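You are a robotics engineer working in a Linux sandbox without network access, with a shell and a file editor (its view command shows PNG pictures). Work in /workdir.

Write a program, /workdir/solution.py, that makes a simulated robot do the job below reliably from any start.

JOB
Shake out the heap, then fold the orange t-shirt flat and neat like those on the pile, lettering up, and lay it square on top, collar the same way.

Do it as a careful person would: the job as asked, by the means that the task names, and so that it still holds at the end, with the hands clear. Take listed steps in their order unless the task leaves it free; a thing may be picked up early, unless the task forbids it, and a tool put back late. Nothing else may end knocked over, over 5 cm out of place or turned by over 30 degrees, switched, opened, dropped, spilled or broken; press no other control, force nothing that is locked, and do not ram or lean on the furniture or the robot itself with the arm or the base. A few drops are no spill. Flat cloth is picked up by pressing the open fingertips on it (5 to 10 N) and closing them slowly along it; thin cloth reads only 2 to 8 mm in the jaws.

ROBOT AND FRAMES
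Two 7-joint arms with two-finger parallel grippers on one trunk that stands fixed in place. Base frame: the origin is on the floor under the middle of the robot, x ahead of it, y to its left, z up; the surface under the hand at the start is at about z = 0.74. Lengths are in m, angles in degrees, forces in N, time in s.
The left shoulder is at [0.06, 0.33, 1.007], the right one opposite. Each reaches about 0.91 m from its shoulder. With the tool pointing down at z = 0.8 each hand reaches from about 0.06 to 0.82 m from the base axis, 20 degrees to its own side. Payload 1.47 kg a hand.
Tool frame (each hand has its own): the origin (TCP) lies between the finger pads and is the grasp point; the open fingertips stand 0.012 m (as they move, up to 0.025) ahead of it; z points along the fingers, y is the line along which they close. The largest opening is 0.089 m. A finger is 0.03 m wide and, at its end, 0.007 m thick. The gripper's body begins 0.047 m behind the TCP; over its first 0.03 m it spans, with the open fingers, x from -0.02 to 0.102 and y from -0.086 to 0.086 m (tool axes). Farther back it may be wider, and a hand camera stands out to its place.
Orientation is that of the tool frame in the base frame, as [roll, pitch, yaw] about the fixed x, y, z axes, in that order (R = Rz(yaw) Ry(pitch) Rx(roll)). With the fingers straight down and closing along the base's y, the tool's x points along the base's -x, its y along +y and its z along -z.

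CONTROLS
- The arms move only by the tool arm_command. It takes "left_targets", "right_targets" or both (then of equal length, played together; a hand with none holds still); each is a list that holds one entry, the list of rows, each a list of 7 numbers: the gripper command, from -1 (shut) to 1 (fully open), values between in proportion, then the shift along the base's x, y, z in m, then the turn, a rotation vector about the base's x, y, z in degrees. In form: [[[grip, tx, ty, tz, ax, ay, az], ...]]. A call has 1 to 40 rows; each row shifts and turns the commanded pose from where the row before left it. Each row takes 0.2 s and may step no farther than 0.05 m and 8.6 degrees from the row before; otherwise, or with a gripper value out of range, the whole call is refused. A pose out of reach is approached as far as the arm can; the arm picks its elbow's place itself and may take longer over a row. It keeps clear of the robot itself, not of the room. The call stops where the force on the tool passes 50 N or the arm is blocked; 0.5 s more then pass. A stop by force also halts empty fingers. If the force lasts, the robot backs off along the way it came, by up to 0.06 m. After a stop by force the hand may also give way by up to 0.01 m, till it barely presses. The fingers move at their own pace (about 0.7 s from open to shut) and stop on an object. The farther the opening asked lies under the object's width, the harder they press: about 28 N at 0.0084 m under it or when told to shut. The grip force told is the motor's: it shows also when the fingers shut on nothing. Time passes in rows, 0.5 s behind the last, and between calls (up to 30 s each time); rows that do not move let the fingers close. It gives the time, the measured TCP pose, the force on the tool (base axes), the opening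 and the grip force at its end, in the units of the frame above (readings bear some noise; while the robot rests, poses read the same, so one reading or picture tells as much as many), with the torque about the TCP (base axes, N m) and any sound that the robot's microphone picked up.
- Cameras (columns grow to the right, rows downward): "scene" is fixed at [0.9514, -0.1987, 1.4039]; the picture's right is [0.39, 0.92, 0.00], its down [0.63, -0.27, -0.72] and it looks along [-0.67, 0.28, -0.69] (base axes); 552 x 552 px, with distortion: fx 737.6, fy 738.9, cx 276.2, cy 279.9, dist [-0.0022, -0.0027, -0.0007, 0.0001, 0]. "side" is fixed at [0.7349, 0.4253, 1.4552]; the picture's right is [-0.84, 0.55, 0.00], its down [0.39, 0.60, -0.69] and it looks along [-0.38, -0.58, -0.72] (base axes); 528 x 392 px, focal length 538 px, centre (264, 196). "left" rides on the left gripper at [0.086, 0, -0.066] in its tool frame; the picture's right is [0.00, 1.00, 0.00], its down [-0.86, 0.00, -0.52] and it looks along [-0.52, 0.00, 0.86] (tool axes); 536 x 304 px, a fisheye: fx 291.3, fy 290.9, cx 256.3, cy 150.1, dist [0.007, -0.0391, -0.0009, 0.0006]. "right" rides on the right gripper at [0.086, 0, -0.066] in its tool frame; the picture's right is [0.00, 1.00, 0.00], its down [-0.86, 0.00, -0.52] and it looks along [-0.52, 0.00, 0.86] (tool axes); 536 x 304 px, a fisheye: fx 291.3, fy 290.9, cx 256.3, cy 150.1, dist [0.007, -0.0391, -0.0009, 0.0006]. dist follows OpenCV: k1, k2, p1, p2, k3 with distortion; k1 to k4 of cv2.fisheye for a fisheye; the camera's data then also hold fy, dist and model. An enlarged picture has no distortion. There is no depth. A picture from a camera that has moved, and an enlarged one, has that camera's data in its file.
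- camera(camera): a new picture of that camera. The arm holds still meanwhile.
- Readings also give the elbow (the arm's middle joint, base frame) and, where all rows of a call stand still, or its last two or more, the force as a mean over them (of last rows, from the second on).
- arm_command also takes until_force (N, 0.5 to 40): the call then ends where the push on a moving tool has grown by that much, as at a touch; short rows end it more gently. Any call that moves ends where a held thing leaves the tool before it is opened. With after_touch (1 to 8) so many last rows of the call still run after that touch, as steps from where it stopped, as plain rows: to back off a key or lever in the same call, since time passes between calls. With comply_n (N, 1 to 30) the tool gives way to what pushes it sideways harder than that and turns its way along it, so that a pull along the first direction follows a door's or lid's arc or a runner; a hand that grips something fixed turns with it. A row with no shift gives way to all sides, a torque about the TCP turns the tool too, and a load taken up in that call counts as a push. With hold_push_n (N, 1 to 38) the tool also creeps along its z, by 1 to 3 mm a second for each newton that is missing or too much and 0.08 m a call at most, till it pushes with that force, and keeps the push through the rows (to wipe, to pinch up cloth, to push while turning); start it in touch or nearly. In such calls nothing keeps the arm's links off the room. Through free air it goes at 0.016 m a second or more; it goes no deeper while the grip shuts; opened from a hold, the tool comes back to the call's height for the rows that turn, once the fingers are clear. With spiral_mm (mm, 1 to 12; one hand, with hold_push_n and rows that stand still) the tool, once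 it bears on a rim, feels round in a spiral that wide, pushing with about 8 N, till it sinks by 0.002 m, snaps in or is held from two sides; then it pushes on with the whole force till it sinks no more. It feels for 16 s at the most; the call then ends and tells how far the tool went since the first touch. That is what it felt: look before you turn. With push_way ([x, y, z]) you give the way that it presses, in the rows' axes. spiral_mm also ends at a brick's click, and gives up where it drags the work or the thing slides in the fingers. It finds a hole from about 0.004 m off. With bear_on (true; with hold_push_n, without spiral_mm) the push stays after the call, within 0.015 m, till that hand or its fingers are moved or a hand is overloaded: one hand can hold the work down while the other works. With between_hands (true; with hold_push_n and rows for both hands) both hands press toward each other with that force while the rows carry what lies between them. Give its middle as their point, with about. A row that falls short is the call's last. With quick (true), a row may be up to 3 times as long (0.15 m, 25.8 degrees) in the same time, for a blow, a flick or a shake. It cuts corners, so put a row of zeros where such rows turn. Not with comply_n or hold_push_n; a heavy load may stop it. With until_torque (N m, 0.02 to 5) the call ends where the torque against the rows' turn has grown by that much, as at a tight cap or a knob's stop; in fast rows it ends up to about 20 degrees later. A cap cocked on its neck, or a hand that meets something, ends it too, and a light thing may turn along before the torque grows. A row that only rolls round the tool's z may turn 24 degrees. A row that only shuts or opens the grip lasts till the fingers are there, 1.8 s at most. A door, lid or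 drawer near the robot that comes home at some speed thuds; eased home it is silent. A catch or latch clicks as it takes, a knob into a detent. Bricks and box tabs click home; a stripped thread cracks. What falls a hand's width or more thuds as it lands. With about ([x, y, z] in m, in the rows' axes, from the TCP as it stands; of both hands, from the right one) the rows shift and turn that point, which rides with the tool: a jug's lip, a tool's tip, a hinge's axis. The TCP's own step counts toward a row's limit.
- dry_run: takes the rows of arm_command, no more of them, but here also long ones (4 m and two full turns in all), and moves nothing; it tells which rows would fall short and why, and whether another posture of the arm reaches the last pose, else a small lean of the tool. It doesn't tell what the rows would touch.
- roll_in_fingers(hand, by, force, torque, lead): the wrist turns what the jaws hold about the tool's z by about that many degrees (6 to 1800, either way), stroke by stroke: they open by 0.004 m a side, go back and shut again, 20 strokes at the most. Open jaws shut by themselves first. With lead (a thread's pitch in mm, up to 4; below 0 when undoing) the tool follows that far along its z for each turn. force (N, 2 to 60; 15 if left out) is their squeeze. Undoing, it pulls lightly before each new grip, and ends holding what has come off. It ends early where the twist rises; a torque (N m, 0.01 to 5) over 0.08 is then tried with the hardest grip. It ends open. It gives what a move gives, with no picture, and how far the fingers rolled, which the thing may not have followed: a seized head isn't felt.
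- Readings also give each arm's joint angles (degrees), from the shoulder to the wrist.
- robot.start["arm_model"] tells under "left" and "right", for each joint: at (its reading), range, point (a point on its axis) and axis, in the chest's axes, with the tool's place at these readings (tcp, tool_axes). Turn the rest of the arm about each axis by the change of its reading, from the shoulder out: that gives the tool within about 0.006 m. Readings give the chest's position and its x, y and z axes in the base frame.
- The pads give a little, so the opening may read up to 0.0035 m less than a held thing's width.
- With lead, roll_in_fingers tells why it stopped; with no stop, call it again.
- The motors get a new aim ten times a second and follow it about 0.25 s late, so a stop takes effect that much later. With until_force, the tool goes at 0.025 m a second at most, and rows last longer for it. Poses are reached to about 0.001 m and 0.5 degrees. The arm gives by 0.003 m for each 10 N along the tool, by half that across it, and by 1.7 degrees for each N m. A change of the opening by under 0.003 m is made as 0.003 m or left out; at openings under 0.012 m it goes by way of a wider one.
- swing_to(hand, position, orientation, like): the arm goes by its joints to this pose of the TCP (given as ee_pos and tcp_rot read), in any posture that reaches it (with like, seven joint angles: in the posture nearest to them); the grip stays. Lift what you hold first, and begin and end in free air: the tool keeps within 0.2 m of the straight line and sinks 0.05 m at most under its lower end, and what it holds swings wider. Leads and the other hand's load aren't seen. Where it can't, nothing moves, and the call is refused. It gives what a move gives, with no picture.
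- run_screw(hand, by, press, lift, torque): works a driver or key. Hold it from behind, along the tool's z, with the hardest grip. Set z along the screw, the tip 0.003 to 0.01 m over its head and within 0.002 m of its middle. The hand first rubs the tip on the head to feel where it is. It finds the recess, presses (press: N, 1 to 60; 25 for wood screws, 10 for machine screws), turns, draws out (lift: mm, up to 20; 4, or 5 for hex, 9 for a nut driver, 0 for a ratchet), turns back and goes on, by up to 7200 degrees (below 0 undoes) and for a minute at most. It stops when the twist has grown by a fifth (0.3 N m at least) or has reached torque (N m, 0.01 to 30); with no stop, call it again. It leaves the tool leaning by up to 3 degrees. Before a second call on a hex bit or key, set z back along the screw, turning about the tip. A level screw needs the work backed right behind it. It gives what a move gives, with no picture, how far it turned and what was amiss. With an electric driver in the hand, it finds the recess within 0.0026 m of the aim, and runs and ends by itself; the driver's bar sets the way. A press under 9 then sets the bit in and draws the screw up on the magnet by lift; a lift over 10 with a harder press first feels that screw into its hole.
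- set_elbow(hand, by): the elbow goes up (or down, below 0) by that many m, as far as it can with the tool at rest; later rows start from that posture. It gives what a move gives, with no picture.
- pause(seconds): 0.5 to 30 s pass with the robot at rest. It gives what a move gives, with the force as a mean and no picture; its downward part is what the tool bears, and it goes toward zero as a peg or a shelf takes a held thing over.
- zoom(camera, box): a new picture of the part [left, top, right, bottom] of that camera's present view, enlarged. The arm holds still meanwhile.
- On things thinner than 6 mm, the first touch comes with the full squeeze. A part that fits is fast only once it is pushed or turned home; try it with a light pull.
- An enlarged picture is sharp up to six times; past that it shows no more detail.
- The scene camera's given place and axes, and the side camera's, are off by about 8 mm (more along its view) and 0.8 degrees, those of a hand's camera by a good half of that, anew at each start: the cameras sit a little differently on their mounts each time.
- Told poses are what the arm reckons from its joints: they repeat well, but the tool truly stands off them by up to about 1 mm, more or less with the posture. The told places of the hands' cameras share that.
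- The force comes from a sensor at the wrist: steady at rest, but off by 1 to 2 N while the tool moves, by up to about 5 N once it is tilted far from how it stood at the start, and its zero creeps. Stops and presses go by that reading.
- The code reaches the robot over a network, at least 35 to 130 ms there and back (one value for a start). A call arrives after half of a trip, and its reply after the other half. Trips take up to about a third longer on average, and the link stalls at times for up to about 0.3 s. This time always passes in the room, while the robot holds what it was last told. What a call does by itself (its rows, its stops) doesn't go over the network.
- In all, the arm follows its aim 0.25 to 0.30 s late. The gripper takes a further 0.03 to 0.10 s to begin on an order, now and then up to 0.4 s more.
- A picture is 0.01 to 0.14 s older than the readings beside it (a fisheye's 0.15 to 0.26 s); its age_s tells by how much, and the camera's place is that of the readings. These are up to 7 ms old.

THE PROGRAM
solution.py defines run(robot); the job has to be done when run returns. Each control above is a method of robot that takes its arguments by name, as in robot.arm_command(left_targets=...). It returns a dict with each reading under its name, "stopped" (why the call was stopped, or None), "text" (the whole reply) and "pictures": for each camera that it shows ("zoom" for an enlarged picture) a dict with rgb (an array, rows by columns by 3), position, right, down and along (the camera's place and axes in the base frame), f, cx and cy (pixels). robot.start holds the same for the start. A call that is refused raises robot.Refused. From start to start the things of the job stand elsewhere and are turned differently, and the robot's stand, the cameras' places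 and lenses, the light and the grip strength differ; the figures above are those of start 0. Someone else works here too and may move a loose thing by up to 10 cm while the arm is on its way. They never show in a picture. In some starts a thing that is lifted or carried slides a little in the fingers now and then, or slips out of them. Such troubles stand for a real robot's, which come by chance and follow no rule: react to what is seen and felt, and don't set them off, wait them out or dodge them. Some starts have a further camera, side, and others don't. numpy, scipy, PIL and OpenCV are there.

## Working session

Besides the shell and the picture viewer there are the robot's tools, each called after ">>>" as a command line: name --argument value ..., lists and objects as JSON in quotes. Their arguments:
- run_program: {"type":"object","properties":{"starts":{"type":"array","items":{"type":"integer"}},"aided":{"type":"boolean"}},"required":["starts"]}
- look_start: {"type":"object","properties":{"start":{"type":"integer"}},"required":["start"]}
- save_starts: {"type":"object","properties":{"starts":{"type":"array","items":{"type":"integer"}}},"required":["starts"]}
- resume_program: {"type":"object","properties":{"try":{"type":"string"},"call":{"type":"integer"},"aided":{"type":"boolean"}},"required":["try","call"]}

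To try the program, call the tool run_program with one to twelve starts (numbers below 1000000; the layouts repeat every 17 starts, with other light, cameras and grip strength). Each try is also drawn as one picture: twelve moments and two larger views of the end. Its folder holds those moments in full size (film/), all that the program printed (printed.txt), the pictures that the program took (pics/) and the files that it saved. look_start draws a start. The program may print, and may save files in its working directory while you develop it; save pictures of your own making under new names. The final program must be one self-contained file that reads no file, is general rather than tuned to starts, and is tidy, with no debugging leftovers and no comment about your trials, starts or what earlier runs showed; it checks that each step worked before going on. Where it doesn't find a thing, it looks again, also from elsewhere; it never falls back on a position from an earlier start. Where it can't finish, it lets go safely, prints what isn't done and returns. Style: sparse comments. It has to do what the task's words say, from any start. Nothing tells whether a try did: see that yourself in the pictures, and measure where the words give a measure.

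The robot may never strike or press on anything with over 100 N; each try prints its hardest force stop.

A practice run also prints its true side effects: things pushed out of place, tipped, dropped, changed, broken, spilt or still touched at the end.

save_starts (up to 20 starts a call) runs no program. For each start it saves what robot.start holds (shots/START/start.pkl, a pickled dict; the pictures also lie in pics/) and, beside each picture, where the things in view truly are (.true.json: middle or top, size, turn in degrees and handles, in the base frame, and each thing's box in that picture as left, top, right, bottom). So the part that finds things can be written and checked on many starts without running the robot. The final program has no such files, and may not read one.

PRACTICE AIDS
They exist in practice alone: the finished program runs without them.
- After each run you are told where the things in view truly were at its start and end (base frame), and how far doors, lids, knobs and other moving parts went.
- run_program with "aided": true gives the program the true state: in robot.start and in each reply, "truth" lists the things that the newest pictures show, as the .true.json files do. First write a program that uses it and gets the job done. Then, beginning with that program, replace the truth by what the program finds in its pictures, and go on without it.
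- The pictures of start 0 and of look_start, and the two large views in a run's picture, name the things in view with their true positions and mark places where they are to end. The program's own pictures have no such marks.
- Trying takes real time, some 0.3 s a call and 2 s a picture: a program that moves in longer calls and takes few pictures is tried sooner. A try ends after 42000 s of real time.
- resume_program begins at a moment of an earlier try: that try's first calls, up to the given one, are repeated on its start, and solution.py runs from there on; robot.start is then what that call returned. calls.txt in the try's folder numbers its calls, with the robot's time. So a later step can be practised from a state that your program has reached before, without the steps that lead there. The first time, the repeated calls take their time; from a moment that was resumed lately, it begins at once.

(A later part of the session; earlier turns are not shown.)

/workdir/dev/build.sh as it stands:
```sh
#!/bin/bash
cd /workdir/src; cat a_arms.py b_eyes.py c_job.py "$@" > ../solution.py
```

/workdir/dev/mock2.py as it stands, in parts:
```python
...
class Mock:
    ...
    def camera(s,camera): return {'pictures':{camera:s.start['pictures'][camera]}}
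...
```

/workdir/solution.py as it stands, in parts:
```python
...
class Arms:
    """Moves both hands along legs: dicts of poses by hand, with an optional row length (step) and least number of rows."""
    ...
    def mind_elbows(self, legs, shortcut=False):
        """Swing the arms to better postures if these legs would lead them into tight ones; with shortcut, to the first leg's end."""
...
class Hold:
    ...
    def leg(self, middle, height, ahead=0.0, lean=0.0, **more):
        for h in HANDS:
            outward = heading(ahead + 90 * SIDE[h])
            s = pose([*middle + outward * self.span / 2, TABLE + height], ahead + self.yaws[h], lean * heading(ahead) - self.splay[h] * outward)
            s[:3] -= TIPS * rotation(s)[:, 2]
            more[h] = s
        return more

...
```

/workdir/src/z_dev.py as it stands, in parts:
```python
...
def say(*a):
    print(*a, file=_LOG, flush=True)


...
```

```bash
cd /workdir; cat src/z_dev.py; cat dev/brief2.sh; cat dev/mocks.sh; cat dev/sheet.py
```

```text
import os, pickle, time, traceback, functools
_N = int(os.getcwd().split("start")[-1]) if "_start" in os.getcwd() else int(os.environ.get("N", 0))
_LOG = open("log.txt", "w") if "_start" in os.getcwd() else __import__("sys").stdout
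_CALLS, _DUMP = [], []
LIMIT = 235


class Enough(BaseException):
    pass


def say(*a):
    print(*a, file=_LOG, flush=True)


def short(v):
    if isinstance(v, np.ndarray):
        return np.round(v, 3).tolist() if v.size < 9 else "array"
    if isinstance(v, (float, np.floating)):
        return round(float(v), 3)
        return {k: short(x) for k, x in v.items()} if "rgb" not in v else "pic"
    if isinstance(v, (list, tuple)):
        return [short(x) for x in v] if len(v) < 5 else "list"
    if isinstance(v, Frame):
        return "Frame", short(v.origin), short(float(v.angle))
    if isinstance(v, Hold):
        return "Hold", short(v.span)
    if isinstance(v, View):
        return "View", short(v.area), int(v.ink.sum())
    if isinstance(v, np.poly1d):
        return short(v.coeffs)
    return v


class Spy:
    def __init__(self, robot):
        self.r, self.start, self.Refused, self.clock, self.job = robot, robot.start, robot.Refused, 0, None
        self.first = robot.start.get("clock", 0)

    def __getattr__(self, name):
        def call(**k):
            if self.clock - self.first > LIMIT:
                raise Enough
            r = getattr(self.r, name)(**k)
            self.clock = r.get("clock", self.clock)
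            _CALLS.append((name, k, {a: b for a, b in r.items() if a != "pictures"}))
            n = len(next((v[0] for a, v in k.items() if a.endswith("targets")), []))
            head = "[%d t=%.1f] %s" % (len(_CALLS), self.clock, name)
            if name in ("camera", "zoom"):
                t = [u for u in r.get("truth", []) if u["name"] == "orange t-shirt"]
                say(head, k.get("camera"), [(u.get("own_corners"), u.get("neck"), u.get("lies_open")) for u in t])
                _DUMP.append((len(_CALLS), name, k, r["pictures"], r.get("truth")))
            else:
                say(head, n, {a: b for a, b in k.items() if not a.endswith("targets") and a not in ("position", "orientation", "like", "quick")}, "STOP " + r["stopped"][:130] if r.get("stopped") else "")
                if "left_ee_pos" in r:
                    for h in HANDS:
                        say("    %s p=%s w=%.4f f=%s q=%s" % (h[0], short(np.array(r[h + "_ee_pos"])), r[h + "_width"], r[h + "_wrist_force"], [round(v) for v in r[h + "_joint angles"]]),
                            ("room %.3f" % self.job.arms.chain[h].margins(np.array(r[h + "_joint angles"])).min()) + (" gap %.3f" % self.job.arms.gap({g: [np.array(r[g + "_joint angles"])] for g in HANDS}) if h == "right" else "") if self.job else "")
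                for line in r["text"].splitlines():
                    if not line.startswith(("left_", "right_", "clock", "chest", "left joints", "right joints", "hardest", "stops so", "stopped")):
                        say("    !", line[:260])
            return r
        return call


def traced(cls, *names):
    for name in names:
        def wrap_(f, name=name):
            @functools.wraps(f)
            def g(self, *a, **k):
                if cls is Job:
                    say(">", name, *[short(x) for x in a[:2 if name == "pinch" else 3]])
                try:
                    out = f(self, *a, **k)
                except Trouble as t:
                    if not getattr(t, "told", 0):
                        say("TROUBLE in", name, ":", t)
                    t.told = 1
                    raise
                if name == "__init__":
                    say("  =", cls.__name__, {a: short(b) for a, b in vars(self).items() if not isinstance(b, np.ndarray) or b.size < 9})
                elif out is not None:
                    say("  =", name, short(out))
                return out
            return g
        setattr(cls, name, wrap_(getattr(cls, name)))


traced(Job, *[n for n in "begin find_pile pinch take_lowest untangle lay_doubled spread spread_again fold_line fold_side middle_line stack recover check_stack restack".split() if hasattr(Job, n)])
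traced(View, "place", "lettering", "edge", "share")
for _c in (Table, Pile, Doubled):
    traced(_c, "__init__")
_offset, _run, _init = camera_offset, run, Job.__init__


def camera_offset(*a):
    out = _offset(*a)
    say("  = offset", None if out is None else np.round(out, 4))
    return out


def _job_init(self, robot):
    _init(self, robot)
    robot.job = self


Job.__init__ = _job_init


def variant():
    pass


def run(robot):
    variant()
    spy = Spy(robot)
    try:
        _run(spy)
    except Enough:
        say("TIME UP")
    except Exception:
        say(traceback.format_exc())
        print("CRASH")
    if "_start" in os.getcwd():
        pickle.dump((_CALLS, _DUMP, {k: v for k, v in robot.start.items() if k != "pictures"}), open("dump.pkl", "wb"))
#!/bin/bash
cd /workdir; for d in $(ls -d runs/$1_start* | sort -t t -k3 -n); do f=$d/log.txt; echo "== $d $(grep -c swing_to $f) swings"; grep -E -B3 '^    !|TROUBLE|STOP' $f | grep -E '^\[|^    !|TROUBLE' | cut -c1-200; grep -A40 Traceback $f | tail -5 | cut -c1-200; done
#!/bin/bash
cd /workdir; for n in $(seq 0 16); do (OMP_NUM_THREADS=1 python3 dev/mock2.py $n > /tmp/m$n.txt 2>&1) & if (( n % 2 )); then wait; fi; done; wait; for n in $(seq 0 16); do echo "== $n $(grep -c swing_to /tmp/m$n.txt) swings $(grep '^\[' /tmp/m$n.txt | tail -1) $(tail -1 /tmp/m$n.txt)"; grep -B3 -E '^    !|TROUBLE|Error' /tmp/m$n.txt | grep -E '^\[|^    !|TROUBLE|Error' | cut -c1-150; done
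import sys,glob,os
sys.path.insert(0,'/workdir/dev')
from vis import *
def sheet(paths,n=4,w=380,name='t'):
    ims=[]
    for p in paths:
        im=cv2.imread(p)[...,::-1]
        s=w/im.shape[1]; im=cv2.resize(im,None,fx=s,fy=s,interpolation=cv2.INTER_AREA).copy()
        cv2.putText(im,p.split('/')[-3].replace('start','s')+' '+os.path.basename(p)[:-4],(3,14),0,0.45,(0,255,255),1)
        ims.append(im)
    save(name,tile(ims,n))
if __name__=='__main__':
    n,w=int(sys.argv[1]),int(sys.argv[2]); sheet(sys.argv[3:],n,w)
```

```bash
cd /workdir; cat > src/v_b1.py <<'EOF'


def variant():
    global SLACK, FULL_HANG, TUCK, PINCH, LIMIT
    SLACK, LIMIT = 1.7, 270
    FULL_HANG = _N % 3 != 2
    TUCK = 22 if _N % 2 == 0 else 0
    PINCH = 0.045 if (_N // 2) % 2 == 0 else 0.034
    say("variant", FULL_HANG, TUCK, PINCH)


_move = Arms.move


def _split_move(self, *legs, **options):
    cut = next((k + 1 for k, leg in enumerate(legs) if leg.get("rows") == 3), None)
    if cut and cut < len(legs) and len(self.holding) == 2:
        if options.get("guard", True):
            self.mind_elbows(legs, False)
        _move(self, *legs[:cut - 1], guard=False)
        self.robot.camera(camera="scene")
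        _move(self, *legs[cut:], guard=False)
        self.robot.camera(camera="scene")
    else:
        _move(self, *legs, **options)


Arms.move = _split_move
EOF
dev/build.sh z_dev.py v_b1.py; python3 -c "import ast;ast.parse(open('solution.py').read())"; cat dev/mock2.py | head -80; cat src/y_ghost.py
```

```text
"""Kinematic stand-in: checks row limits, reach, elbow room and joint speeds."""
import pickle, sys, json, glob, os, numpy as np
sys.path.insert(0,'/workdir/dev')
from kin import *; import vis
class Refused(Exception): pass
class Mock:
    Refused=Refused
    def __init__(s,n):
        s.n=n; s.start=pickle.load(open(f'/workdir/shots/{n}/start.pkl','rb'))
        s.q={h:np.radians(s.start[h+'_joint angles']) for h in K}; s.w={h:0.089 for h in K}; s.t=0
    def reply(s,notes=()):
        r={'stopped':None,'clock':s.t,'text':'\n'.join(notes),'pictures':{}}
        for h in K:
            x,R,P,A=K[h].fk(s.q[h])
            r.update({h+'_ee_pos':x.round(4).tolist(),h+'_tcp_rot':Rot.from_matrix(R).as_euler('xyz',degrees=True).tolist(),h+'_width':s.w[h],h+'_wrist_force':[0,0,0],h+'_joint angles':np.degrees(s.q[h]).tolist()})
        return r
    def arm_command(s,quick=False,**k):
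        notes=[]; R_={h:np.array(k[h+'_targets'][0]) for h in K if h+'_targets' in k}; st={h:K[h].fk(s.q[h])[:2] for h in R_}; m=3 if quick else 1
        n=len(next(iter(R_.values()))); assert n<=40; worst={}
        for i in range(n):
            for h in R_:
                r=R_[h][i]; p,R=st[h]; q0=s.q[h]
                assert abs(r[0])<=1 and np.linalg.norm(r[1:4])<=0.05*m and np.linalg.norm(r[4:])<=8.6*m,(h,i,r)
                for j in range(4):
                    p=p+r[1:4]/4; R=Rot.from_rotvec(r[4:]/4,degrees=True).as_matrix()@R
                    s.q[h],e=K[h].ik(p,R,s.q[h])
                st[h]=p,R; s.w[h]=max(0.004,(r[0]+1)*0.0445)
                if abs(s.q[h]-q0)[:4].max()>np.radians(24) or abs(s.q[h]-q0).max()>np.radians(36): worst[h+'f']=f'{h} row {i} fast joint {np.degrees(s.q[h]-q0).round()}'
                if e>2e-3: worst[h+'s']=f'{h} row {i} short {e:.3f} at {p.round(2)}'
                if (np.minimum(s.q[h]-K[h].rng[:,0],K[h].rng[:,1]-s.q[h])<0.02).any(): worst[h+'l']=f'{h} row {i} at limit {np.degrees(s.q[h]).round()}'
            x,R,P,A=K['right'].fk(s.q['right']); hs=P[3]-0.12*A[3]
            if s.t>3 and (hs[1]<-0.42 or s.q['right'][1]<np.radians(21) or np.linalg.norm(P[3,:2]-[-0.09,0])<0.085): worst['h']=f'ELBOW row {i} {hs.round(2)} {P[3].round(2)} {np.degrees(s.q["right"]).round()}'
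        s.t+=0.2*n+0.6
        return s.reply(worst.values())
    def swing_to(s,hand,position,orientation,like):
        s.q[hand],e=K[hand].ik(np.array(position),Rot.from_euler('xyz',orientation,degrees=True).as_matrix(),np.radians(like)); s.t+=1.5
        return s.reply()
    def pause(s,seconds): s.t+=seconds; return s.reply()
    def camera(s,camera): return {'pictures':{camera:s.start['pictures'][camera]}}
    def zoom(s,camera,box):
        if K['left'].fk(s.q['left'])[0][1]>0.1: return {'pictures':{'zoom':s.start['pictures']['left']}}
        return {'pictures':{'zoom':vis.load('/workdir/runs/004_start%d/pics/006_zoom'%(9 if s.n in (6,7,8,9,11,14) else 0))}}
if __name__=='__main__':
    os.environ['N']=sys.argv[1]; sys.path.insert(0,'/workdir'); import solution,time
    t=time.time(); solution.run(Mock(int(sys.argv[1]))); print('cpu',time.time()-t)

ONLY_STACK = False


def ghost():
    """Carry the heap away, then go through the motions over the bare table."""
    def fake(polys, ink=None):
        v = View.__new__(View)
        v.seen = np.ones(SHAPE, bool)
        v.cloth = np.any([painted(p) for p in polys], 0)
        v.ink = painted(ink) & ((np.indices(SHAPE)[0] % 4) == 0) if ink is not None else ~v.seen
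        v.points = GRID[v.cloth]
        v.area = len(v.points) * CELL ** 2
        return v

    def flat(job, x, collar, lo=-1, hi=1, up=True):
        f = Frame([x, job.centre - 0.24 * collar], 90 * collar + 3)
        o = OUTLINE.copy()
        o[:, 0] = np.clip(o[:, 0] * collar, lo, hi) * collar
        return fake([f.world(o)], f.world(rectangle(0.15, 0.07) + LETTERING) if up else None)

    def go(robot):
        job = Job(robot)
        job.begin()
        view = job.survey()
        spot, outward = job.tip(view, np.array([0, -1.0]))
        job.pinch({"right": spot}, {"right": wrap(outward, 180)})
        a = job.arms
        a.move({"right": a.here("right", [0, 0, 0.3])}, {"right": pose([0.9, -0.15, 1.1], 0)})
        a.holding.clear()
        a.move({"right": a.here("right", [0, 0, -0.1])}, {"right": a.here("right", [0, 0, -0.1], OPEN), "rows": 3}, {"right": PARK})
        Arms.width = lambda self, h: 0.004
        collar, up = (1, -1)[_N % 2], _N // 2 % 2 == 0
        if ONLY_STACK:
            for collar in (collar, -collar):
                job.folds = 2
                job.survey = lambda: (job.look_at(0), flat(job, 0.545, collar, -0.104, 0.104))[1]
                try:
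                    job.advance()
                except Trouble:
                    job.recover()
            return
        Job.hang_length = lambda self, h, it=iter([0.36, 0.46, 0.58, 0.58] if up else [0.4, 0.58, 0.58]): next(it)
        tip = Job.tip
        Job.tip = lambda self, view, way: (np.array([0.62, 0.03]), bearing(way))
        move = Arms.move
        Arms.move = lambda self, *legs, **o: move(self, *[{h: leg[h] - [0, SIDE[h] * (0.035 if abs(leg["left"][1] - leg["right"][1]) > 0.5 else 0.02), 0, 0, 0, 0, 0] for h in HANDS} for leg in legs]) if "until_force" in o else move(self, *legs, **o)
        hold = job.untangle(view)
        Job.tip = tip
        look = job.look_at

        def diagonal():
            look(0)
            line = Frame((HEM * [-1, 1] + SLEEVE) / 2, bearing(SLEEVE - HEM * [-1, 1]) + 90)
            middle = np.array([0.74, max(job.centre, job.table.right + 0.27)])
            p, ink = line.local(densely(OUTLINE)), line.local(rectangle(0.15, 0.07) + LETTERING)
            to = lambda p, s: middle + np.c_[-np.maximum(s * p[:, 1], 0) + 0.01, collar * p[:, 0] * 0.95]
            return fake([to(p, 1), to(p, -1)], to(ink, 1) if up else None)
        job.survey = diagonal
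        job.lay_doubled(hold)
        t = job.trailing
        x = 0.38 + 0.14 if t > 0 else 0.71 - 0.14
        views = [lambda: flat(job, x, collar), lambda: flat(job, 0.545 if FULL_HANG else x, collar, *((-1, 0.104) if t > 0 else (-0.104, 1))), lambda: flat(job, 0.545 if FULL_HANG else x, collar, -0.104, 0.104)]
        job.survey = lambda: (look(0), views.pop(0)())[1]
        for _ in range(3):
            job.advance()
    return go
```

>>> run_program --starts '[0,1,2,3,4,5,6,7,8,9,10,11]' --aided true

```text
start 0: the program ran to its end; ended at 255 s after 116 calls; force stops 0; side effects: none; picture: runs/009_start0/film.png
truly, at the start (base frame, m): orange t-shirt middle [0.559, 0.04, 0.775], its own corners (two of the hem, then the upper outer ends) [[0.64, 0.036, 0.742], [0.564, 0.017, 0.741], [0.542, 0.138, 0.741], [0.62, -0.033, 0.743]], the middle of its top edge [0.468, 0.093, 0.741], 17% lying open; folded orange t-shirt middle [0.516, 0.367, 0.771], turned -92.0 degrees; folded orange t-shirt middle [0.522, 0.367, 0.75], turned -93.0 degrees
truly, at the end (base frame, m): orange t-shirt middle [0.544, 0.083, 0.753], its own corners (two of the hem, then the upper outer ends) [[0.47, 0.176, 0.749], [0.661, 0.157, 0.742], [0.619, 0.164, 0.745], [0.514, 0.145, 0.749]], the middle of its top edge [0.538, 0.222, 0.743], 36% lying open
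The shirt lies folded on the pile.

start 1: the program ran to its end; ended at 162 s after 80 calls; force stops 0; side effects: none; picture: runs/009_start1/film.png
truly, at the start (base frame, m): orange t-shirt middle [0.559, 0.04, 0.775], its own corners (two of the hem, then the upper outer ends) [[0.64, 0.035, 0.742], [0.564, 0.017, 0.741], [0.542, 0.138, 0.741], [0.62, -0.033, 0.743]], the middle of its top edge [0.468, 0.093, 0.741], 17% lying open; folded orange t-shirt middle [0.512, 0.411, 0.771], turned -84.0 degrees; folded orange t-shirt middle [0.522, 0.418, 0.75], turned -85.0 degrees
truly, at the end (base frame, m): orange t-shirt middle [0.495, 0.41, 0.793], its own corners (two of the hem, then the upper outer ends) [[0.567, 0.536, 0.76], [0.583, 0.334, 0.789], [0.564, 0.425, 0.788], [0.544, 0.478, 0.789]], the middle of its top edge [0.625, 0.421, 0.783], 32% lying open
The shirt lies folded on the pile.

start 2: the program ran to its end; ended at 271 s after 120 calls; force stops 0; side effects: team tee is still touched; picture: runs/009_start2/film.png
truly, at the start (base frame, m): orange t-shirt middle [0.559, 0.04, 0.775], its own corners (two of the hem, then the upper outer ends) [[0.64, 0.035, 0.742], [0.564, 0.017, 0.741], [0.542, 0.138, 0.741], [0.62, -0.033, 0.743]], the middle of its top edge [0.468, 0.093, 0.741], 17% lying open
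truly, at the end (base frame, m): orange t-shirt middle [0.418, 0.172, 0.767], its own corners (two of the hem, then the upper outer ends) [[0.335, 0.274, 0.768], [0.467, 0.189, 0.741], [0.587, 0.125, 0.746], [0.462, 0.188, 0.756]], the middle of its top edge [0.489, 0.088, 0.756], 22% lying open; folded orange t-shirt middle [0.517, 0.414, 0.771], turned -107.0 degrees; folded orange t-shirt middle [0.523, 0.411, 0.75], turned -108.0 degrees

start 3: the program ran to its end; ended at 183 s after 85 calls; force stops 0; side effects: none; picture: runs/009_start3/film.png
truly, at the start (base frame, m): orange t-shirt middle [0.559, 0.04, 0.775], its own corners (two of the hem, then the upper outer ends) [[0.64, 0.035, 0.742], [0.564, 0.017, 0.741], [0.542, 0.138, 0.741], [0.62, -0.033, 0.743]], the middle of its top edge [0.468, 0.093, 0.741], 17% lying open; folded orange t-shirt middle [0.522, 0.354, 0.771], turned -85.0 degrees; folded orange t-shirt middle [0.532, 0.36, 0.75], turned -87.0 degrees
truly, at the end (base frame, m): orange t-shirt middle [0.514, 0.349, 0.787], its own corners (two of the hem, then the upper outer ends) [[0.607, 0.459, 0.79], [0.617, 0.25, 0.774], [0.627, 0.267, 0.787], [0.578, 0.412, 0.787]], the middle of its top edge [0.635, 0.359, 0.783], 35% lying open
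The shirt lies folded on the pile.

start 4: the program ran to its end; ended at 272 s after 117 calls; force stops 0; side effects: team tee is still touched; picture: runs/009_start4/film.png
truly, at the start (base frame, m): orange t-shirt middle [0.559, 0.04, 0.775], its own corners (two of the hem, then the upper outer ends) [[0.64, 0.035, 0.742], [0.564, 0.017, 0.741], [0.542, 0.138, 0.741], [0.62, -0.033, 0.743]], the middle of its top edge [0.468, 0.093, 0.741], 17% lying open; folded orange t-shirt middle [0.494, 0.378, 0.771], turned -68.0 degrees; folded orange t-shirt middle [0.501, 0.383, 0.75], turned -69.0 degrees
truly, at the end (base frame, m): orange t-shirt middle [0.519, -0.172, 0.84], its own corners (two of the hem, then the upper outer ends) [[0.532, -0.317, 0.809], [0.461, -0.249, 1.036], [0.553, -0.165, 0.758], [0.555, -0.025, 0.741]], the middle of its top edge [0.58, -0.212, 0.741], 20% lying open; folded orange t-shirt middle [0.494, 0.378, 0.771], turned -68.0 degrees; folded orange t-shirt middle [0.501, 0.383, 0.75], turned -69.0 degrees

start 5: the program ran to its end; ended at 272 s after 122 calls; force stops 0; side effects: team tee is still touched; picture: runs/009_start5/film.png
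truly, at the start (base frame, m): orange t-shirt middle [0.559, 0.04, 0.775], its own corners (two of the hem, then the upper outer ends) [[0.64, 0.036, 0.742], [0.564, 0.017, 0.741], [0.542, 0.138, 0.741], [0.62, -0.033, 0.743]], the middle of its top edge [0.468, 0.093, 0.741], 17% lying open; folded orange t-shirt middle [0.504, 0.374, 0.771], turned -71.0 degrees; folded orange t-shirt middle [0.511, 0.382, 0.75], turned -73.0 degrees
truly, at the end (base frame, m): orange t-shirt middle [0.573, -0.161, 0.804], its own corners (two of the hem, then the upper outer ends) [[0.482, -0.279, 0.998], [0.527, -0.177, 0.794], [0.651, -0.012, 0.77], [0.631, -0.102, 0.768]], the middle of its top edge [0.724, -0.092, 0.742], 26% lying open; folded orange t-shirt middle [0.504, 0.374, 0.771], turned -71.0 degrees; folded orange t-shirt middle [0.511, 0.382, 0.75], turned -73.0 degrees

start 6: the program ran to its end; ended at 186 s after 78 calls; force stops 0; side effects: none; picture: runs/009_start6/film.png
truly, at the start (base frame, m): orange t-shirt middle [0.527, 0.01, 0.775], its own corners (two of the hem, then the upper outer ends) [[0.446, 0.015, 0.742], [0.522, 0.033, 0.741], [0.544, -0.088, 0.741], [0.466, 0.083, 0.743]], the middle of its top edge [0.618, -0.043, 0.741], 17% lying open; folded orange t-shirt middle [0.451, 0.353, 0.771], turned -116.0 degrees; folded orange t-shirt middle [0.457, 0.356, 0.75], turned -117.0 degrees
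truly, at the end (base frame, m): orange t-shirt middle [0.44, 0.353, 0.789], its own corners (two of the hem, then the upper outer ends) [[0.588, 0.418, 0.774], [0.434, 0.252, 0.789], [0.508, 0.243, 0.784], [0.568, 0.424, 0.79]], the middle of its top edge [0.546, 0.28, 0.783], 36% lying open
The shirt lies folded on the pile.

start 7: the program ran to its end; ended at 210 s after 124 calls; force stops 0; side effects: team tee is still touched; picture: runs/009_start7/film.png
truly, at the start (base frame, m): orange t-shirt middle [0.527, 0.01, 0.775], its own corners (two of the hem, then the upper outer ends) [[0.446, 0.015, 0.742], [0.522, 0.033, 0.741], [0.544, -0.088, 0.741], [0.466, 0.083, 0.743]], the middle of its top edge [0.618, -0.043, 0.741], 17% lying open; folded orange t-shirt middle [0.437, 0.335, 0.771], turned -89.0 degrees; folded orange t-shirt middle [0.443, 0.337, 0.75], turned -90.0 degrees
truly, at the end (base frame, m): orange t-shirt middle [0.516, -0.211, 0.768], its own corners (two of the hem, then the upper outer ends) [[0.454, -0.144, 0.756], [0.545, -0.015, 0.75], [0.626, -0.065, 0.741], [0.478, -0.262, 0.788]], the middle of its top edge [0.553, -0.201, 0.759], 24% lying open

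start 8: the program ran to its end; ended at 205 s after 124 calls; force stops 0; side effects: team tee is still touched; picture: runs/009_start8/film.png
truly, at the start (base frame, m): orange t-shirt middle [0.527, 0.01, 0.775], its own corners (two of the hem, then the upper outer ends) [[0.446, 0.015, 0.742], [0.522, 0.033, 0.741], [0.544, -0.088, 0.741], [0.466, 0.083, 0.743]], the middle of its top edge [0.618, -0.043, 0.741], 17% lying open; folded orange t-shirt middle [0.39, 0.35, 0.771], turned -93.0 degrees; folded orange t-shirt middle [0.396, 0.349, 0.75], turned -95.0 degrees
truly, at the end (base frame, m): orange t-shirt middle [0.514, -0.207, 0.77], its own corners (two of the hem, then the upper outer ends) [[0.569, -0.173, 0.762], [0.551, -0.013, 0.755], [0.605, -0.073, 0.755], [0.514, -0.26, 0.799]], the middle of its top edge [0.519, -0.235, 0.742], 25% lying open

start 9: the program ran to its end; ended at 262 s after 132 calls; force stops 0; side effects: none; picture: runs/009_start9/film.png
truly, at the start (base frame, m): orange t-shirt middle [0.527, 0.01, 0.775], its own corners (two of the hem, then the upper outer ends) [[0.446, 0.015, 0.742], [0.522, 0.033, 0.741], [0.544, -0.088, 0.741], [0.466, 0.083, 0.743]], the middle of its top edge [0.618, -0.043, 0.741], 17% lying open; folded orange t-shirt middle [0.419, 0.319, 0.771], turned -105.0 degrees; folded orange t-shirt middle [0.426, 0.314, 0.75], turned -106.0 degrees
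truly, at the end (base frame, m): orange t-shirt middle [0.409, 0.322, 0.787], its own corners (two of the hem, then the upper outer ends) [[0.537, 0.373, 0.792], [0.468, 0.169, 0.742], [0.47, 0.249, 0.787], [0.488, 0.314, 0.787]], the middle of its top edge [0.532, 0.304, 0.784], 35% lying open
The shirt lies folded on the pile.

start 10: the program ran to its end; ended at 172 s after 84 calls; force stops 0; side effects: none; picture: runs/009_start10/film.png
truly, at the start (base frame, m): orange t-shirt middle [0.559, 0.04, 0.775], its own corners (two of the hem, then the upper outer ends) [[0.64, 0.035, 0.742], [0.564, 0.017, 0.741], [0.542, 0.138, 0.741], [0.62, -0.033, 0.743]], the middle of its top edge [0.468, 0.093, 0.741], 17% lying open; folded orange t-shirt middle [0.53, 0.368, 0.771], turned -96.0 degrees; folded orange t-shirt middle [0.536, 0.364, 0.75], turned -97.0 degrees
truly, at the end (base frame, m): orange t-shirt middle [0.523, 0.366, 0.787], its own corners (two of the hem, then the upper outer ends) [[0.625, 0.475, 0.742], [0.615, 0.28, 0.783], [0.606, 0.265, 0.789], [0.609, 0.468, 0.787]], the middle of its top edge [0.642, 0.351, 0.783], 36% lying open
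The shirt lies folded on the pile.

start 11: the program ran to its end; ended at 272 s after 124 calls; force stops 0; side effects: team tee is still touched; picture: runs/009_start11/film.png
truly, at the start (base frame, m): orange t-shirt middle [0.527, 0.01, 0.775], its own corners (two of the hem, then the upper outer ends) [[0.446, 0.015, 0.742], [0.522, 0.033, 0.741], [0.544, -0.088, 0.741], [0.466, 0.083, 0.743]], the middle of its top edge [0.618, -0.043, 0.741], 17% lying open; folded orange t-shirt middle [0.435, 0.34, 0.771], turned -78.0 degrees; folded orange t-shirt middle [0.443, 0.349, 0.75], turned -79.0 degrees
truly, at the end (base frame, m): orange t-shirt middle [0.454, 0.147, 0.826], its own corners (two of the hem, then the upper outer ends) [[0.372, 0.214, 0.775], [0.4, 0.22, 1.06], [0.416, 0.188, 0.741], [0.606, 0.036, 0.747]], the middle of its top edge [0.471, 0.173, 0.744], 17% lying open; folded orange t-shirt middle [0.435, 0.34, 0.771], turned -78.0 degrees; folded orange t-shirt middle [0.443, 0.349, 0.75], turned -79.0 degrees
```

```bash
cd /workdir; dev/brief2.sh 009
```

```text
== runs/009_start0 8 swings
[27 t=56.7] arm_command 6 {} 
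[28 t=58.9] arm_command 2 {'until_force': 3.0} STOP stopped in row 1 (left hand): the force on the tool changed by as much as was asked; the commanded pose now lies on the row's line
[38 t=86.3] arm_command 6 {} 
[39 t=87.5] arm_command 1 {'until_force': 2.5} STOP stopped in row 1 (left hand): the force on the tool changed by as much as was asked; the commanded pose now lies on the row's line
[62 t=139.6] arm_command 6 {} 
[63 t=142.4] arm_command 2 {'until_force': 3.0} STOP stopped in row 2 (left hand): the force on the tool changed by as much as was asked; the commanded pose now lies on the row's line
[74 t=172.2] arm_command 8 {} 
[75 t=173.5] arm_command 1 {'until_force': 2.5} STOP stopped in row 1 (left hand): the force on the tool changed by as much as was asked; the commanded pose now lies on the row's line
== runs/009_start1 7 swings
[27 t=54.2] arm_command 7 {} 
[28 t=57.3] arm_command 2 {'until_force': 3.0} STOP stopped in row 2 (left hand): the force on the tool changed by as much as was asked; the commanded pose now lies on the row's line
[38 t=77.5] arm_command 8 {} 
[39 t=79.2] arm_command 1 {'until_force': 2.5} STOP stopped in row 1 (left hand): the force on the tool changed by as much as was asked; the commanded pose now lies on the row's line
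== runs/009_start2 4 swings
[26 t=53.7] arm_command 7 {} 
[27 t=56.7] arm_command 2 {'until_force': 3.0} STOP stopped in row 2 (right hand): the force on the tool changed by as much as was asked; the commanded pose now lies on the row's lin
[37 t=81.8] arm_command 8 {} 
[38 t=83.2] arm_command 1 {'until_force': 2.5} STOP stopped in row 1 (left hand): the force on the tool changed by as much as was asked; the commanded pose now lies on the row's line
TROUBLE in fold_line : the side isn't spread out
[71 t=161.4] arm_command 6 {} 
[72 t=164.1] arm_command 2 {'until_force': 3.0} STOP stopped in row 2 (right hand): the force on the tool changed by as much as was asked; the commanded pose now lies on the row's lin
[95 t=222.2] arm_command 15 {} STOP stopped in row 6 (left hand): the held thing left the tool; the commanded pose is now the measured one
TROUBLE in take_lowest : stopped in row 6 (left hand): the held thing left the tool; the commanded pose is now the measured one
[110 t=253.8] camera right [([[0.34, 0.287, 0.771], [0.469, 0.212, 0.742], [0.542, 0.119, 0.745], [0.428, 0.172, 0.766]], [0.467, 0.123, 0.756], 0.18)]
TROUBLE in take_lowest : the shirt's lowest point lies under the hand
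[118 t=266.9] camera right [([[0.335, 0.274, 0.767], [0.467, 0.189, 0.741], [0.587, 0.125, 0.746], [0.462, 0.188, 0.756]], [0.489, 0.088, 0.756], 0.22)]
TROUBLE in take_lowest : the shirt's lowest point lies under the hand
== runs/009_start3 5 swings
[13 t=25.4] arm_command 17 {} STOP stopped in row 7 (right hand): the held thing left the tool; the commanded pose is now the measured one
TROUBLE in take_lowest : stopped in row 7 (right hand): the held thing left the tool; the commanded pose is now the measured one
[33 t=65.7] arm_command 7 {} 
[34 t=68.7] arm_command 2 {'until_force': 3.0} STOP stopped in row 2 (left hand): the force on the tool changed by as much as was asked; the commanded pose now lies on the row's line
[44 t=92.3] arm_command 8 {} 
[45 t=94.2] arm_command 1 {'until_force': 2.5} STOP stopped in row 1 (right hand): the force on the tool changed by as much as was asked; the commanded pose now lies on the row's lin
== runs/009_start4 3 swings
[26 t=62.5] arm_command 7 {} 
[27 t=66.0] arm_command 2 {'until_force': 3.0} STOP stopped in row 2 (left hand): the force on the tool changed by as much as was asked; the commanded pose now lies on the row's line
[37 t=92.2] arm_command 8 {} 
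[38 t=94.5] arm_command 1 {'until_force': 2.5} STOP stopped in row 1 (right hand): the force on the tool changed by as much as was asked; the commanded pose now lies on the row's lin
TROUBLE in middle_line : something sticks out
[80 t=188.4] arm_command 7 {} 
[81 t=190.7] arm_command 2 {'until_force': 3.0} STOP stopped in row 1 (left hand): the force on the tool changed by as much as was asked; the commanded pose now lies on the row's line
[101 t=241.5] arm_command 8 {} 
[102 t=242.6] arm_command 1 {'until_force': 2.5} STOP stopped in row 1 (left hand): the force on the tool changed by as much as was asked; the commanded pose now lies on the row's line
TROUBLE in fold_line : the side isn't spread out
== runs/009_start5 4 swings
[25 t=46.6] camera right [([[0.563, 0.055, 0.752], [0.432, 0.238, 0.741], [0.368, 0.259, 0.899], [0.502, 0.033, 0.741]], [0.365, 0.221, 0.745], 0.25)]
TROUBLE in take_lowest : the shirt's lowest point lies under the hand
[41 t=84.2] arm_command 6 {} 
[42 t=87.5] arm_command 2 {'until_force': 3.0} STOP stopped in row 2 (right hand): the force on the tool changed by as much as was asked; the commanded pose now lies on the row's lin
[53 t=117.2] arm_command 8 {} 
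[54 t=118.8] arm_command 1 {'until_force': 2.5} STOP stopped in row 1 (left hand): the force on the tool changed by as much as was asked; the commanded pose now lies on the row's line
TROUBLE in fold_line : the side isn't spread out
[87 t=189.4] arm_command 6 {} 
[88 t=192.7] arm_command 3 {'until_force': 3.0} STOP stopped in row 2 (right hand): the force on the tool changed by as much as was asked; the commanded pose now lies on the row's lin
[108 t=240.4] arm_command 6 {} 
[109 t=241.8] arm_command 1 {'until_force': 2.5} STOP stopped in row 1 (left hand): the force on the tool changed by as much as was asked; the commanded pose now lies on the row's line
TROUBLE in fold_line : the shirt isn't smooth
== runs/009_start6 5 swings
[26 t=64.1] arm_command 7 {} 
[27 t=67.8] arm_command 2 {'until_force': 3.0} STOP stopped in row 2 (left hand): the force on the tool changed by as much as was asked; the commanded pose now lies on the row's line
[37 t=92.9] arm_command 8 {} 
[38 t=94.5] arm_command 1 {'until_force': 2.5} STOP stopped in row 1 (left hand): the force on the tool changed by as much as was asked; the commanded pose now lies on the row's line
== runs/009_start7 1 swings
[18 t=34.7] camera left [([[0.565, -0.239, 0.761], [0.556, -0.125, 0.741], [0.605, -0.119, 0.75], [0.481, -0.281, 0.851]], [0.525, -0.285, 0.766], 0.21)]
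TROUBLE in take_lowest : the shirt's lowest point lies under the hand
[26 t=48.9] camera left [([[0.569, -0.255, 0.753], [0.551, -0.172, 0.741], [0.587, -0.149, 0.748], [0.481, -0.275, 0.849]], [0.531, -0.297, 0.767], 0.19)]
TROUBLE in take_lowest : the shirt's lowest point lies under the hand
[34 t=61.1] camera left [([[0.579, -0.251, 0.759], [0.538, -0.172, 0.741], [0.569, -0.134, 0.747], [0.482, -0.268, 0.845]], [0.557, -0.268, 0.76], 0.2)]
TROUBLE in take_lowest : the shirt's lowest point lies under the hand
[42 t=73.8] camera left [([[0.589, -0.264, 0.757], [0.527, -0.163, 0.742], [0.573, -0.138, 0.744], [0.48, -0.262, 0.835]], [0.55, -0.278, 0.758], 0.2)]
TROUBLE in take_lowest : the shirt's lowest point lies under the hand
[50 t=86.0] camera left [([[0.581, -0.243, 0.762], [0.535, -0.149, 0.742], [0.581, -0.127, 0.741], [0.481, -0.268, 0.825]], [0.541, -0.253, 0.763], 0.2)]
TROUBLE in take_lowest : the shirt's lowest point lies under the hand
[58 t=98.3] camera left [([[0.593, -0.236, 0.758], [0.545, -0.151, 0.742], [0.594, -0.124, 0.743], [0.48, -0.267, 0.821]], [0.554, -0.249, 0.765], 0.21)]
TROUBLE in take_lowest : the shirt's lowest point lies under the hand
[66 t=110.8] camera left [([[0.584, -0.238, 0.763], [0.546, -0.152, 0.742], [0.592, -0.129, 0.742], [0.483, -0.266, 0.819]], [0.542, -0.255, 0.771], 0.21)]
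TROUBLE in take_lowest : the shirt's lowest point lies under the hand
[74 t=123.4] camera left [([[0.583, -0.247, 0.761], [0.548, -0.152, 0.742], [0.598, -0.13, 0.742], [0.484, -0.268, 0.817]], [0.545, -0.253, 0.769], 0.2)]
TROUBLE in take_lowest : the shirt's lowest point lies under the hand
[82 t=137.5] camera left [([[0.542, -0.162, 0.775], [0.552, -0.129, 0.742], [0.593, -0.113, 0.741], [0.475, -0.269, 0.814]], [0.542, -0.239, 0.773], 0.21)]
TROUBLE in take_lowest : the shirt's lowest point lies under the hand
[90 t=150.3] camera left [([[0.492, -0.161, 0.774], [0.546, -0.072, 0.742], [0.603, -0.087, 0.741], [0.487, -0.267, 0.806]], [0.545, -0.224, 0.773], 0.22)]
TROUBLE in take_lowest : the shirt's lowest point lies under the hand
[98 t=163.7] camera left [([[0.465, -0.146, 0.772], [0.548, -0.042, 0.742], [0.611, -0.074, 0.741], [0.487, -0.268, 0.806]], [0.549, -0.213, 0.77], 0.23)]
TROUBLE in take_lowest : the shirt's lowest point lies under the hand
[106 t=178.7] camera left [([[0.464, -0.132, 0.769], [0.547, -0.012, 0.743], [0.613, -0.054, 0.741], [0.489, -0.264, 0.801]], [0.552, -0.201, 0.76], 0.24)]
TROUBLE in take_lowest : the shirt's lowest point lies under the hand
[114 t=191.5] camera left [([[0.447, -0.158, 0.764], [0.53, -0.025, 0.744], [0.621, -0.071, 0.741], [0.481, -0.26, 0.796]], [0.551, -0.205, 0.761], 0.23)]
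TROUBLE in take_lowest : the shirt's lowest point lies under the hand
[122 t=205.6] camera left [([[0.454, -0.144, 0.756], [0.545, -0.015, 0.75], [0.626, -0.065, 0.741], [0.478, -0.262, 0.788]], [0.553, -0.201, 0.759], 0.24)]
TROUBLE in take_lowest : the shirt's lowest point lies under the hand
== runs/009_start8 1 swings
[18 t=31.0] camera left [([[0.547, -0.236, 0.742], [0.553, -0.028, 0.745], [0.596, -0.054, 0.747], [0.489, -0.291, 0.828]], [0.506, -0.255, 0.742], 0.22)]
TROUBLE in take_lowest : the shirt's lowest point lies under the hand
[26 t=44.7] camera left [([[0.55, -0.258, 0.744], [0.548, -0.035, 0.751], [0.563, -0.055, 0.745], [0.488, -0.291, 0.827]], [0.515, -0.27, 0.742], 0.23)]
TROUBLE in take_lowest : the shirt's lowest point lies under the hand
[34 t=57.0] camera left [([[0.549, -0.252, 0.746], [0.524, -0.04, 0.757], [0.566, -0.051, 0.75], [0.492, -0.286, 0.825]], [0.518, -0.268, 0.742], 0.23)]
TROUBLE in take_lowest : the shirt's lowest point lies under the hand
[42 t=69.3] camera left [([[0.551, -0.247, 0.748], [0.527, -0.036, 0.756], [0.573, -0.054, 0.753], [0.494, -0.285, 0.822]], [0.522, -0.262, 0.742], 0.23)]
TROUBLE in take_lowest : the shirt's lowest point lies under the hand
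[50 t=81.5] camera left [([[0.568, -0.227, 0.751], [0.519, -0.034, 0.752], [0.573, -0.057, 0.754], [0.493, -0.283, 0.818]], [0.547, -0.265, 0.743], 0.24)]
TROUBLE in take_lowest : the shirt's lowest point lies under the hand
[58 t=94.1] camera left [([[0.576, -0.17, 0.762], [0.544, -0.012, 0.756], [0.615, -0.076, 0.755], [0.5, -0.282, 0.813]], [0.535, -0.253, 0.742], 0.24)]
TROUBLE in take_lowest : the shirt's lowest point lies under the hand
[66 t=107.8] camera left [([[0.569, -0.173, 0.765], [0.538, -0.016, 0.756], [0.607, -0.076, 0.755], [0.502, -0.283, 0.813]], [0.536, -0.253, 0.742], 0.24)]
TROUBLE in take_lowest : the shirt's lowest point lies under the hand
[74 t=121.5] camera left [([[0.567, -0.176, 0.768], [0.534, -0.021, 0.757], [0.603, -0.074, 0.753], [0.502, -0.281, 0.809]], [0.537, -0.252, 0.742], 0.24)]
TROUBLE in take_lowest : the shirt's lowest point lies under the hand
[82 t=135.4] camera left [([[0.568, -0.172, 0.769], [0.536, -0.024, 0.758], [0.603, -0.074, 0.753], [0.503, -0.28, 0.81]], [0.546, -0.252, 0.744], 0.24)]
TROUBLE in take_lowest : the shirt's lowest point lies under the hand
[90 t=147.8] camera left [([[0.569, -0.178, 0.767], [0.54, -0.019, 0.757], [0.605, -0.078, 0.753], [0.512, -0.278, 0.813]], [0.54, -0.241, 0.745], 0.24)]
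TROUBLE in take_lowest : the shirt's lowest point lies under the hand
[98 t=161.7] camera left [([[0.567, -0.174, 0.764], [0.548, -0.016, 0.759], [0.606, -0.074, 0.755], [0.507, -0.271, 0.811]], [0.54, -0.235, 0.743], 0.25)]
TROUBLE in take_lowest : the shirt's lowest point lies under the hand
[106 t=174.1] camera left [([[0.57, -0.175, 0.765], [0.541, -0.016, 0.756], [0.602, -0.073, 0.755], [0.51, -0.27, 0.811]], [0.54, -0.238, 0.744], 0.24)]
TROUBLE in take_lowest : the shirt's lowest point lies under the hand
[114 t=187.8] camera left [([[0.566, -0.174, 0.764], [0.549, -0.012, 0.755], [0.605, -0.074, 0.755], [0.51, -0.267, 0.81]], [0.533, -0.234, 0.745], 0.25)]
TROUBLE in take_lowest : the shirt's lowest point lies under the hand
[122 t=201.0] camera left [([[0.569, -0.173, 0.762], [0.551, -0.013, 0.755], [0.605, -0.073, 0.755], [0.514, -0.26, 0.8]], [0.519, -0.235, 0.742], 0.25)]
TROUBLE in take_lowest : the shirt's lowest point lies under the hand
== runs/009_start9 3 swings
[18 t=32.0] camera left [([[0.586, -0.228, 0.75], [0.56, -0.047, 0.742], [0.6, -0.058, 0.752], [0.502, -0.287, 0.822]], [0.535, -0.261, 0.742], 0.26)]
TROUBLE in take_lowest : the shirt's lowest point lies under the hand
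[26 t=46.1] camera left [([[0.522, -0.16, 0.773], [0.547, -0.013, 0.76], [0.599, -0.057, 0.752], [0.504, -0.286, 0.818]], [0.539, -0.267, 0.743], 0.25)]
TROUBLE in take_lowest : the shirt's lowest point lies under the hand
[34 t=58.3] camera left [([[0.501, -0.135, 0.776], [0.576, -0.013, 0.761], [0.584, -0.035, 0.749], [0.505, -0.285, 0.808]], [0.558, -0.254, 0.744], 0.24)]
TROUBLE in take_lowest : the shirt's lowest point lies under the hand
[42 t=72.6] camera left [([[0.487, -0.136, 0.78], [0.596, -0.027, 0.761], [0.586, -0.034, 0.748], [0.503, -0.277, 0.805]], [0.562, -0.253, 0.742], 0.24)]
TROUBLE in take_lowest : the shirt's lowest point lies under the hand
[50 t=85.1] camera left [([[0.483, -0.136, 0.778], [0.596, -0.028, 0.758], [0.58, -0.032, 0.746], [0.503, -0.279, 0.801]], [0.563, -0.251, 0.742], 0.24)]
TROUBLE in take_lowest : the shirt's lowest point lies under the hand
[58 t=97.7] camera left [([[0.485, -0.135, 0.773], [0.605, -0.029, 0.759], [0.587, -0.031, 0.748], [0.506, -0.281, 0.797]], [0.566, -0.249, 0.742], 0.25)]
TROUBLE in take_lowest : the shirt's lowest point lies under the hand
[66 t=111.2] camera left [([[0.475, -0.133, 0.771], [0.607, -0.028, 0.758], [0.589, -0.033, 0.748], [0.502, -0.279, 0.793]], [0.569, -0.249, 0.742], 0.25)]
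TROUBLE in take_lowest : the shirt's lowest point lies under the hand
[82 t=146.8] arm_command 7 {} 
[83 t=149.2] arm_command 2 {'until_force': 3.0} STOP stopped in row 2 (right hand): the force on the tool changed by as much as was asked; the commanded pose now lies on the row's lin
[93 t=176.2] arm_command 8 {} 
[94 t=178.4] arm_command 1 {'until_force': 2.5} STOP stopped in row 1 (right hand): the force on the tool changed by as much as was asked; the commanded pose now lies on the row's lin
== runs/009_start10 4 swings
[13 t=25.6] arm_command 17 {} STOP stopped in row 8 (right hand): the held thing left the tool; the commanded pose is now the measured one
TROUBLE in take_lowest : stopped in row 8 (right hand): the held thing left the tool; the commanded pose is now the measured one
[33 t=68.1] arm_command 7 {} 
[34 t=70.4] arm_command 2 {'until_force': 3.0} STOP stopped in row 2 (left hand): the force on the tool changed by as much as was asked; the commanded pose now lies on the row's line
[44 t=97.7] arm_command 8 {} 
[45 t=99.1] arm_command 1 {'until_force': 2.5} STOP stopped in row 1 (left hand): the force on the tool changed by as much as was asked; the commanded pose now lies on the row's line
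== runs/009_start11 3 swings
[13 t=29.1] arm_command 18 {} STOP stopped in row 6 (right hand): the held thing left the tool; the commanded pose is now the measured one
TROUBLE in take_lowest : stopped in row 6 (right hand): the held thing left the tool; the commanded pose is now the measured one
[25 t=55.8] camera left [([[0.584, -0.188, 0.762], [0.484, -0.236, 0.756], [0.487, -0.244, 0.819], [0.655, -0.157, 0.741]], [0.456, -0.124, 0.759], 0.26)]
TROUBLE in take_lowest : the shirt's lowest point lies under the hand
[45 t=97.9] arm_command 7 {} 
[46 t=100.9] arm_command 2 {'until_force': 3.0} STOP stopped in row 2 (right hand): the force on the tool changed by as much as was asked; the commanded pose now lies on the row's lin
[81 t=178.9] arm_command 6 {} 
[82 t=181.3] arm_command 2 {'until_force': 3.0} STOP stopped in row 2 (right hand): the force on the tool changed by as much as was asked; the commanded pose now lies on the row's lin
[92 t=207.1] arm_command 8 {} 
[93 t=208.8] arm_command 1 {'until_force': 2.5} STOP stopped in row 1 (left hand): the force on the tool changed by as much as was asked; the commanded pose now lies on the row's line
TROUBLE in fold_line : the side isn't spread out
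[124 t=271.7] arm_command 11 {} 
    ! right hand out of reach, approached as far as the arm can: row 5 (row 5: the arm would meet the other arm; short by 0.084 m and 6.0 degrees)
TROUBLE in pinch : a hand fell short of its place
```

View /workdir/runs/009_start10/film.png

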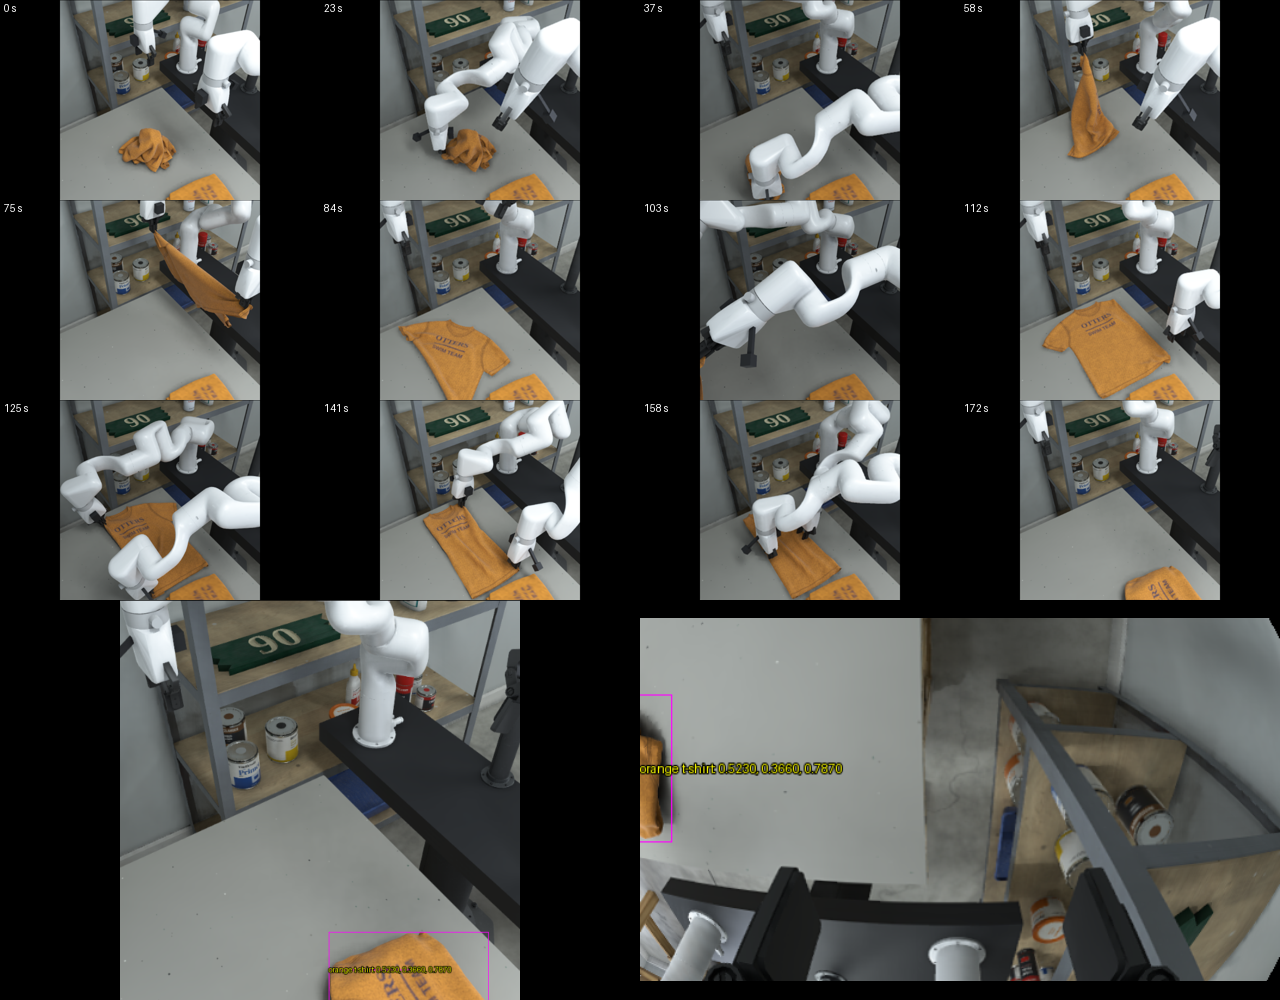

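```bash
cd /workdir; ls -la --time-style=full-iso runs/009_start*/log.txt runs/009_start*/film.png | awk '{print $7,$9}' ; ls runs/009_start10/pics | tr '\n' ' '; F=""; for n in 0 1 3 6 9 10; do F="$F $(ls runs/009_start$n/pics/*zoom.png | tail -1)"; done; python3 dev/sheet.py 3 480 $F
```

```text
00:00:00.000000000 runs/009_start0/film.png
07:09:19.048251145 runs/009_start0/log.txt
00:00:00.000000000 runs/009_start1/film.png
06:17:53.301764395 runs/009_start1/log.txt
00:00:00.000000000 runs/009_start10/film.png
06:20:11.441758192 runs/009_start10/log.txt
00:00:00.000000000 runs/009_start11/film.png
07:04:55.069637673 runs/009_start11/log.txt
00:00:00.000000000 runs/009_start2/film.png
07:15:14.877609838 runs/009_start2/log.txt
00:00:00.000000000 runs/009_start3/film.png
06:27:19.413738972 runs/009_start3/log.txt
00:00:00.000000000 runs/009_start4/film.png
07:18:04.345602228 runs/009_start4/log.txt
00:00:00.000000000 runs/009_start5/film.png
07:17:28.001603860 runs/009_start5/log.txt
00:00:00.000000000 runs/009_start6/film.png
06:33:44.649721671 runs/009_start6/log.txt
00:00:00.000000000 runs/009_start7/film.png
07:17:48.857602923 runs/009_start7/log.txt
00:00:00.000000000 runs/009_start8/film.png
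07:20:44.813595021 runs/009_start8/log.txt
00:00:00.000000000 runs/009_start9/film.png
07:20:20.589596109 runs/009_start9/log.txt
000_left.json 000_left.png 000_right.json 000_right.png 000_scene.json 000_scene.png 000_side.json 000_side.png 005_zoom.json 005_zoom.png 007_zoom.json 007_zoom.png 009_zoom.json 009_zoom.png 012_zoom.json 012_zoom.png 021_zoom.json 021_zoom.png 026_right.json 026_right.png 029_right.json 029_right.png 035_left.json 035_left.png 038_left.json 038_left.png 046_scene.json 046_scene.png 048_scene.json 048_scene.png 052_zoom.json 052_zoom.png 060_scene.json 060_scene.png 062_scene.json 062_scene.png 067_zoom.json 067_zoom.png 072_scene.json 072_scene.png 074_scene.json 074_scene.png 077_zoom.json 077_zoom.png 082_scene.json 082_scene.png 084_scene.json 084_scene.png 087_zoom.json 087_zoom.png 091_zoom.json 091_zoom.png 097_scene.json 097_scene.png 099_scene.json 099_scene.png 102_zoom.json 102_zoom.png 
```

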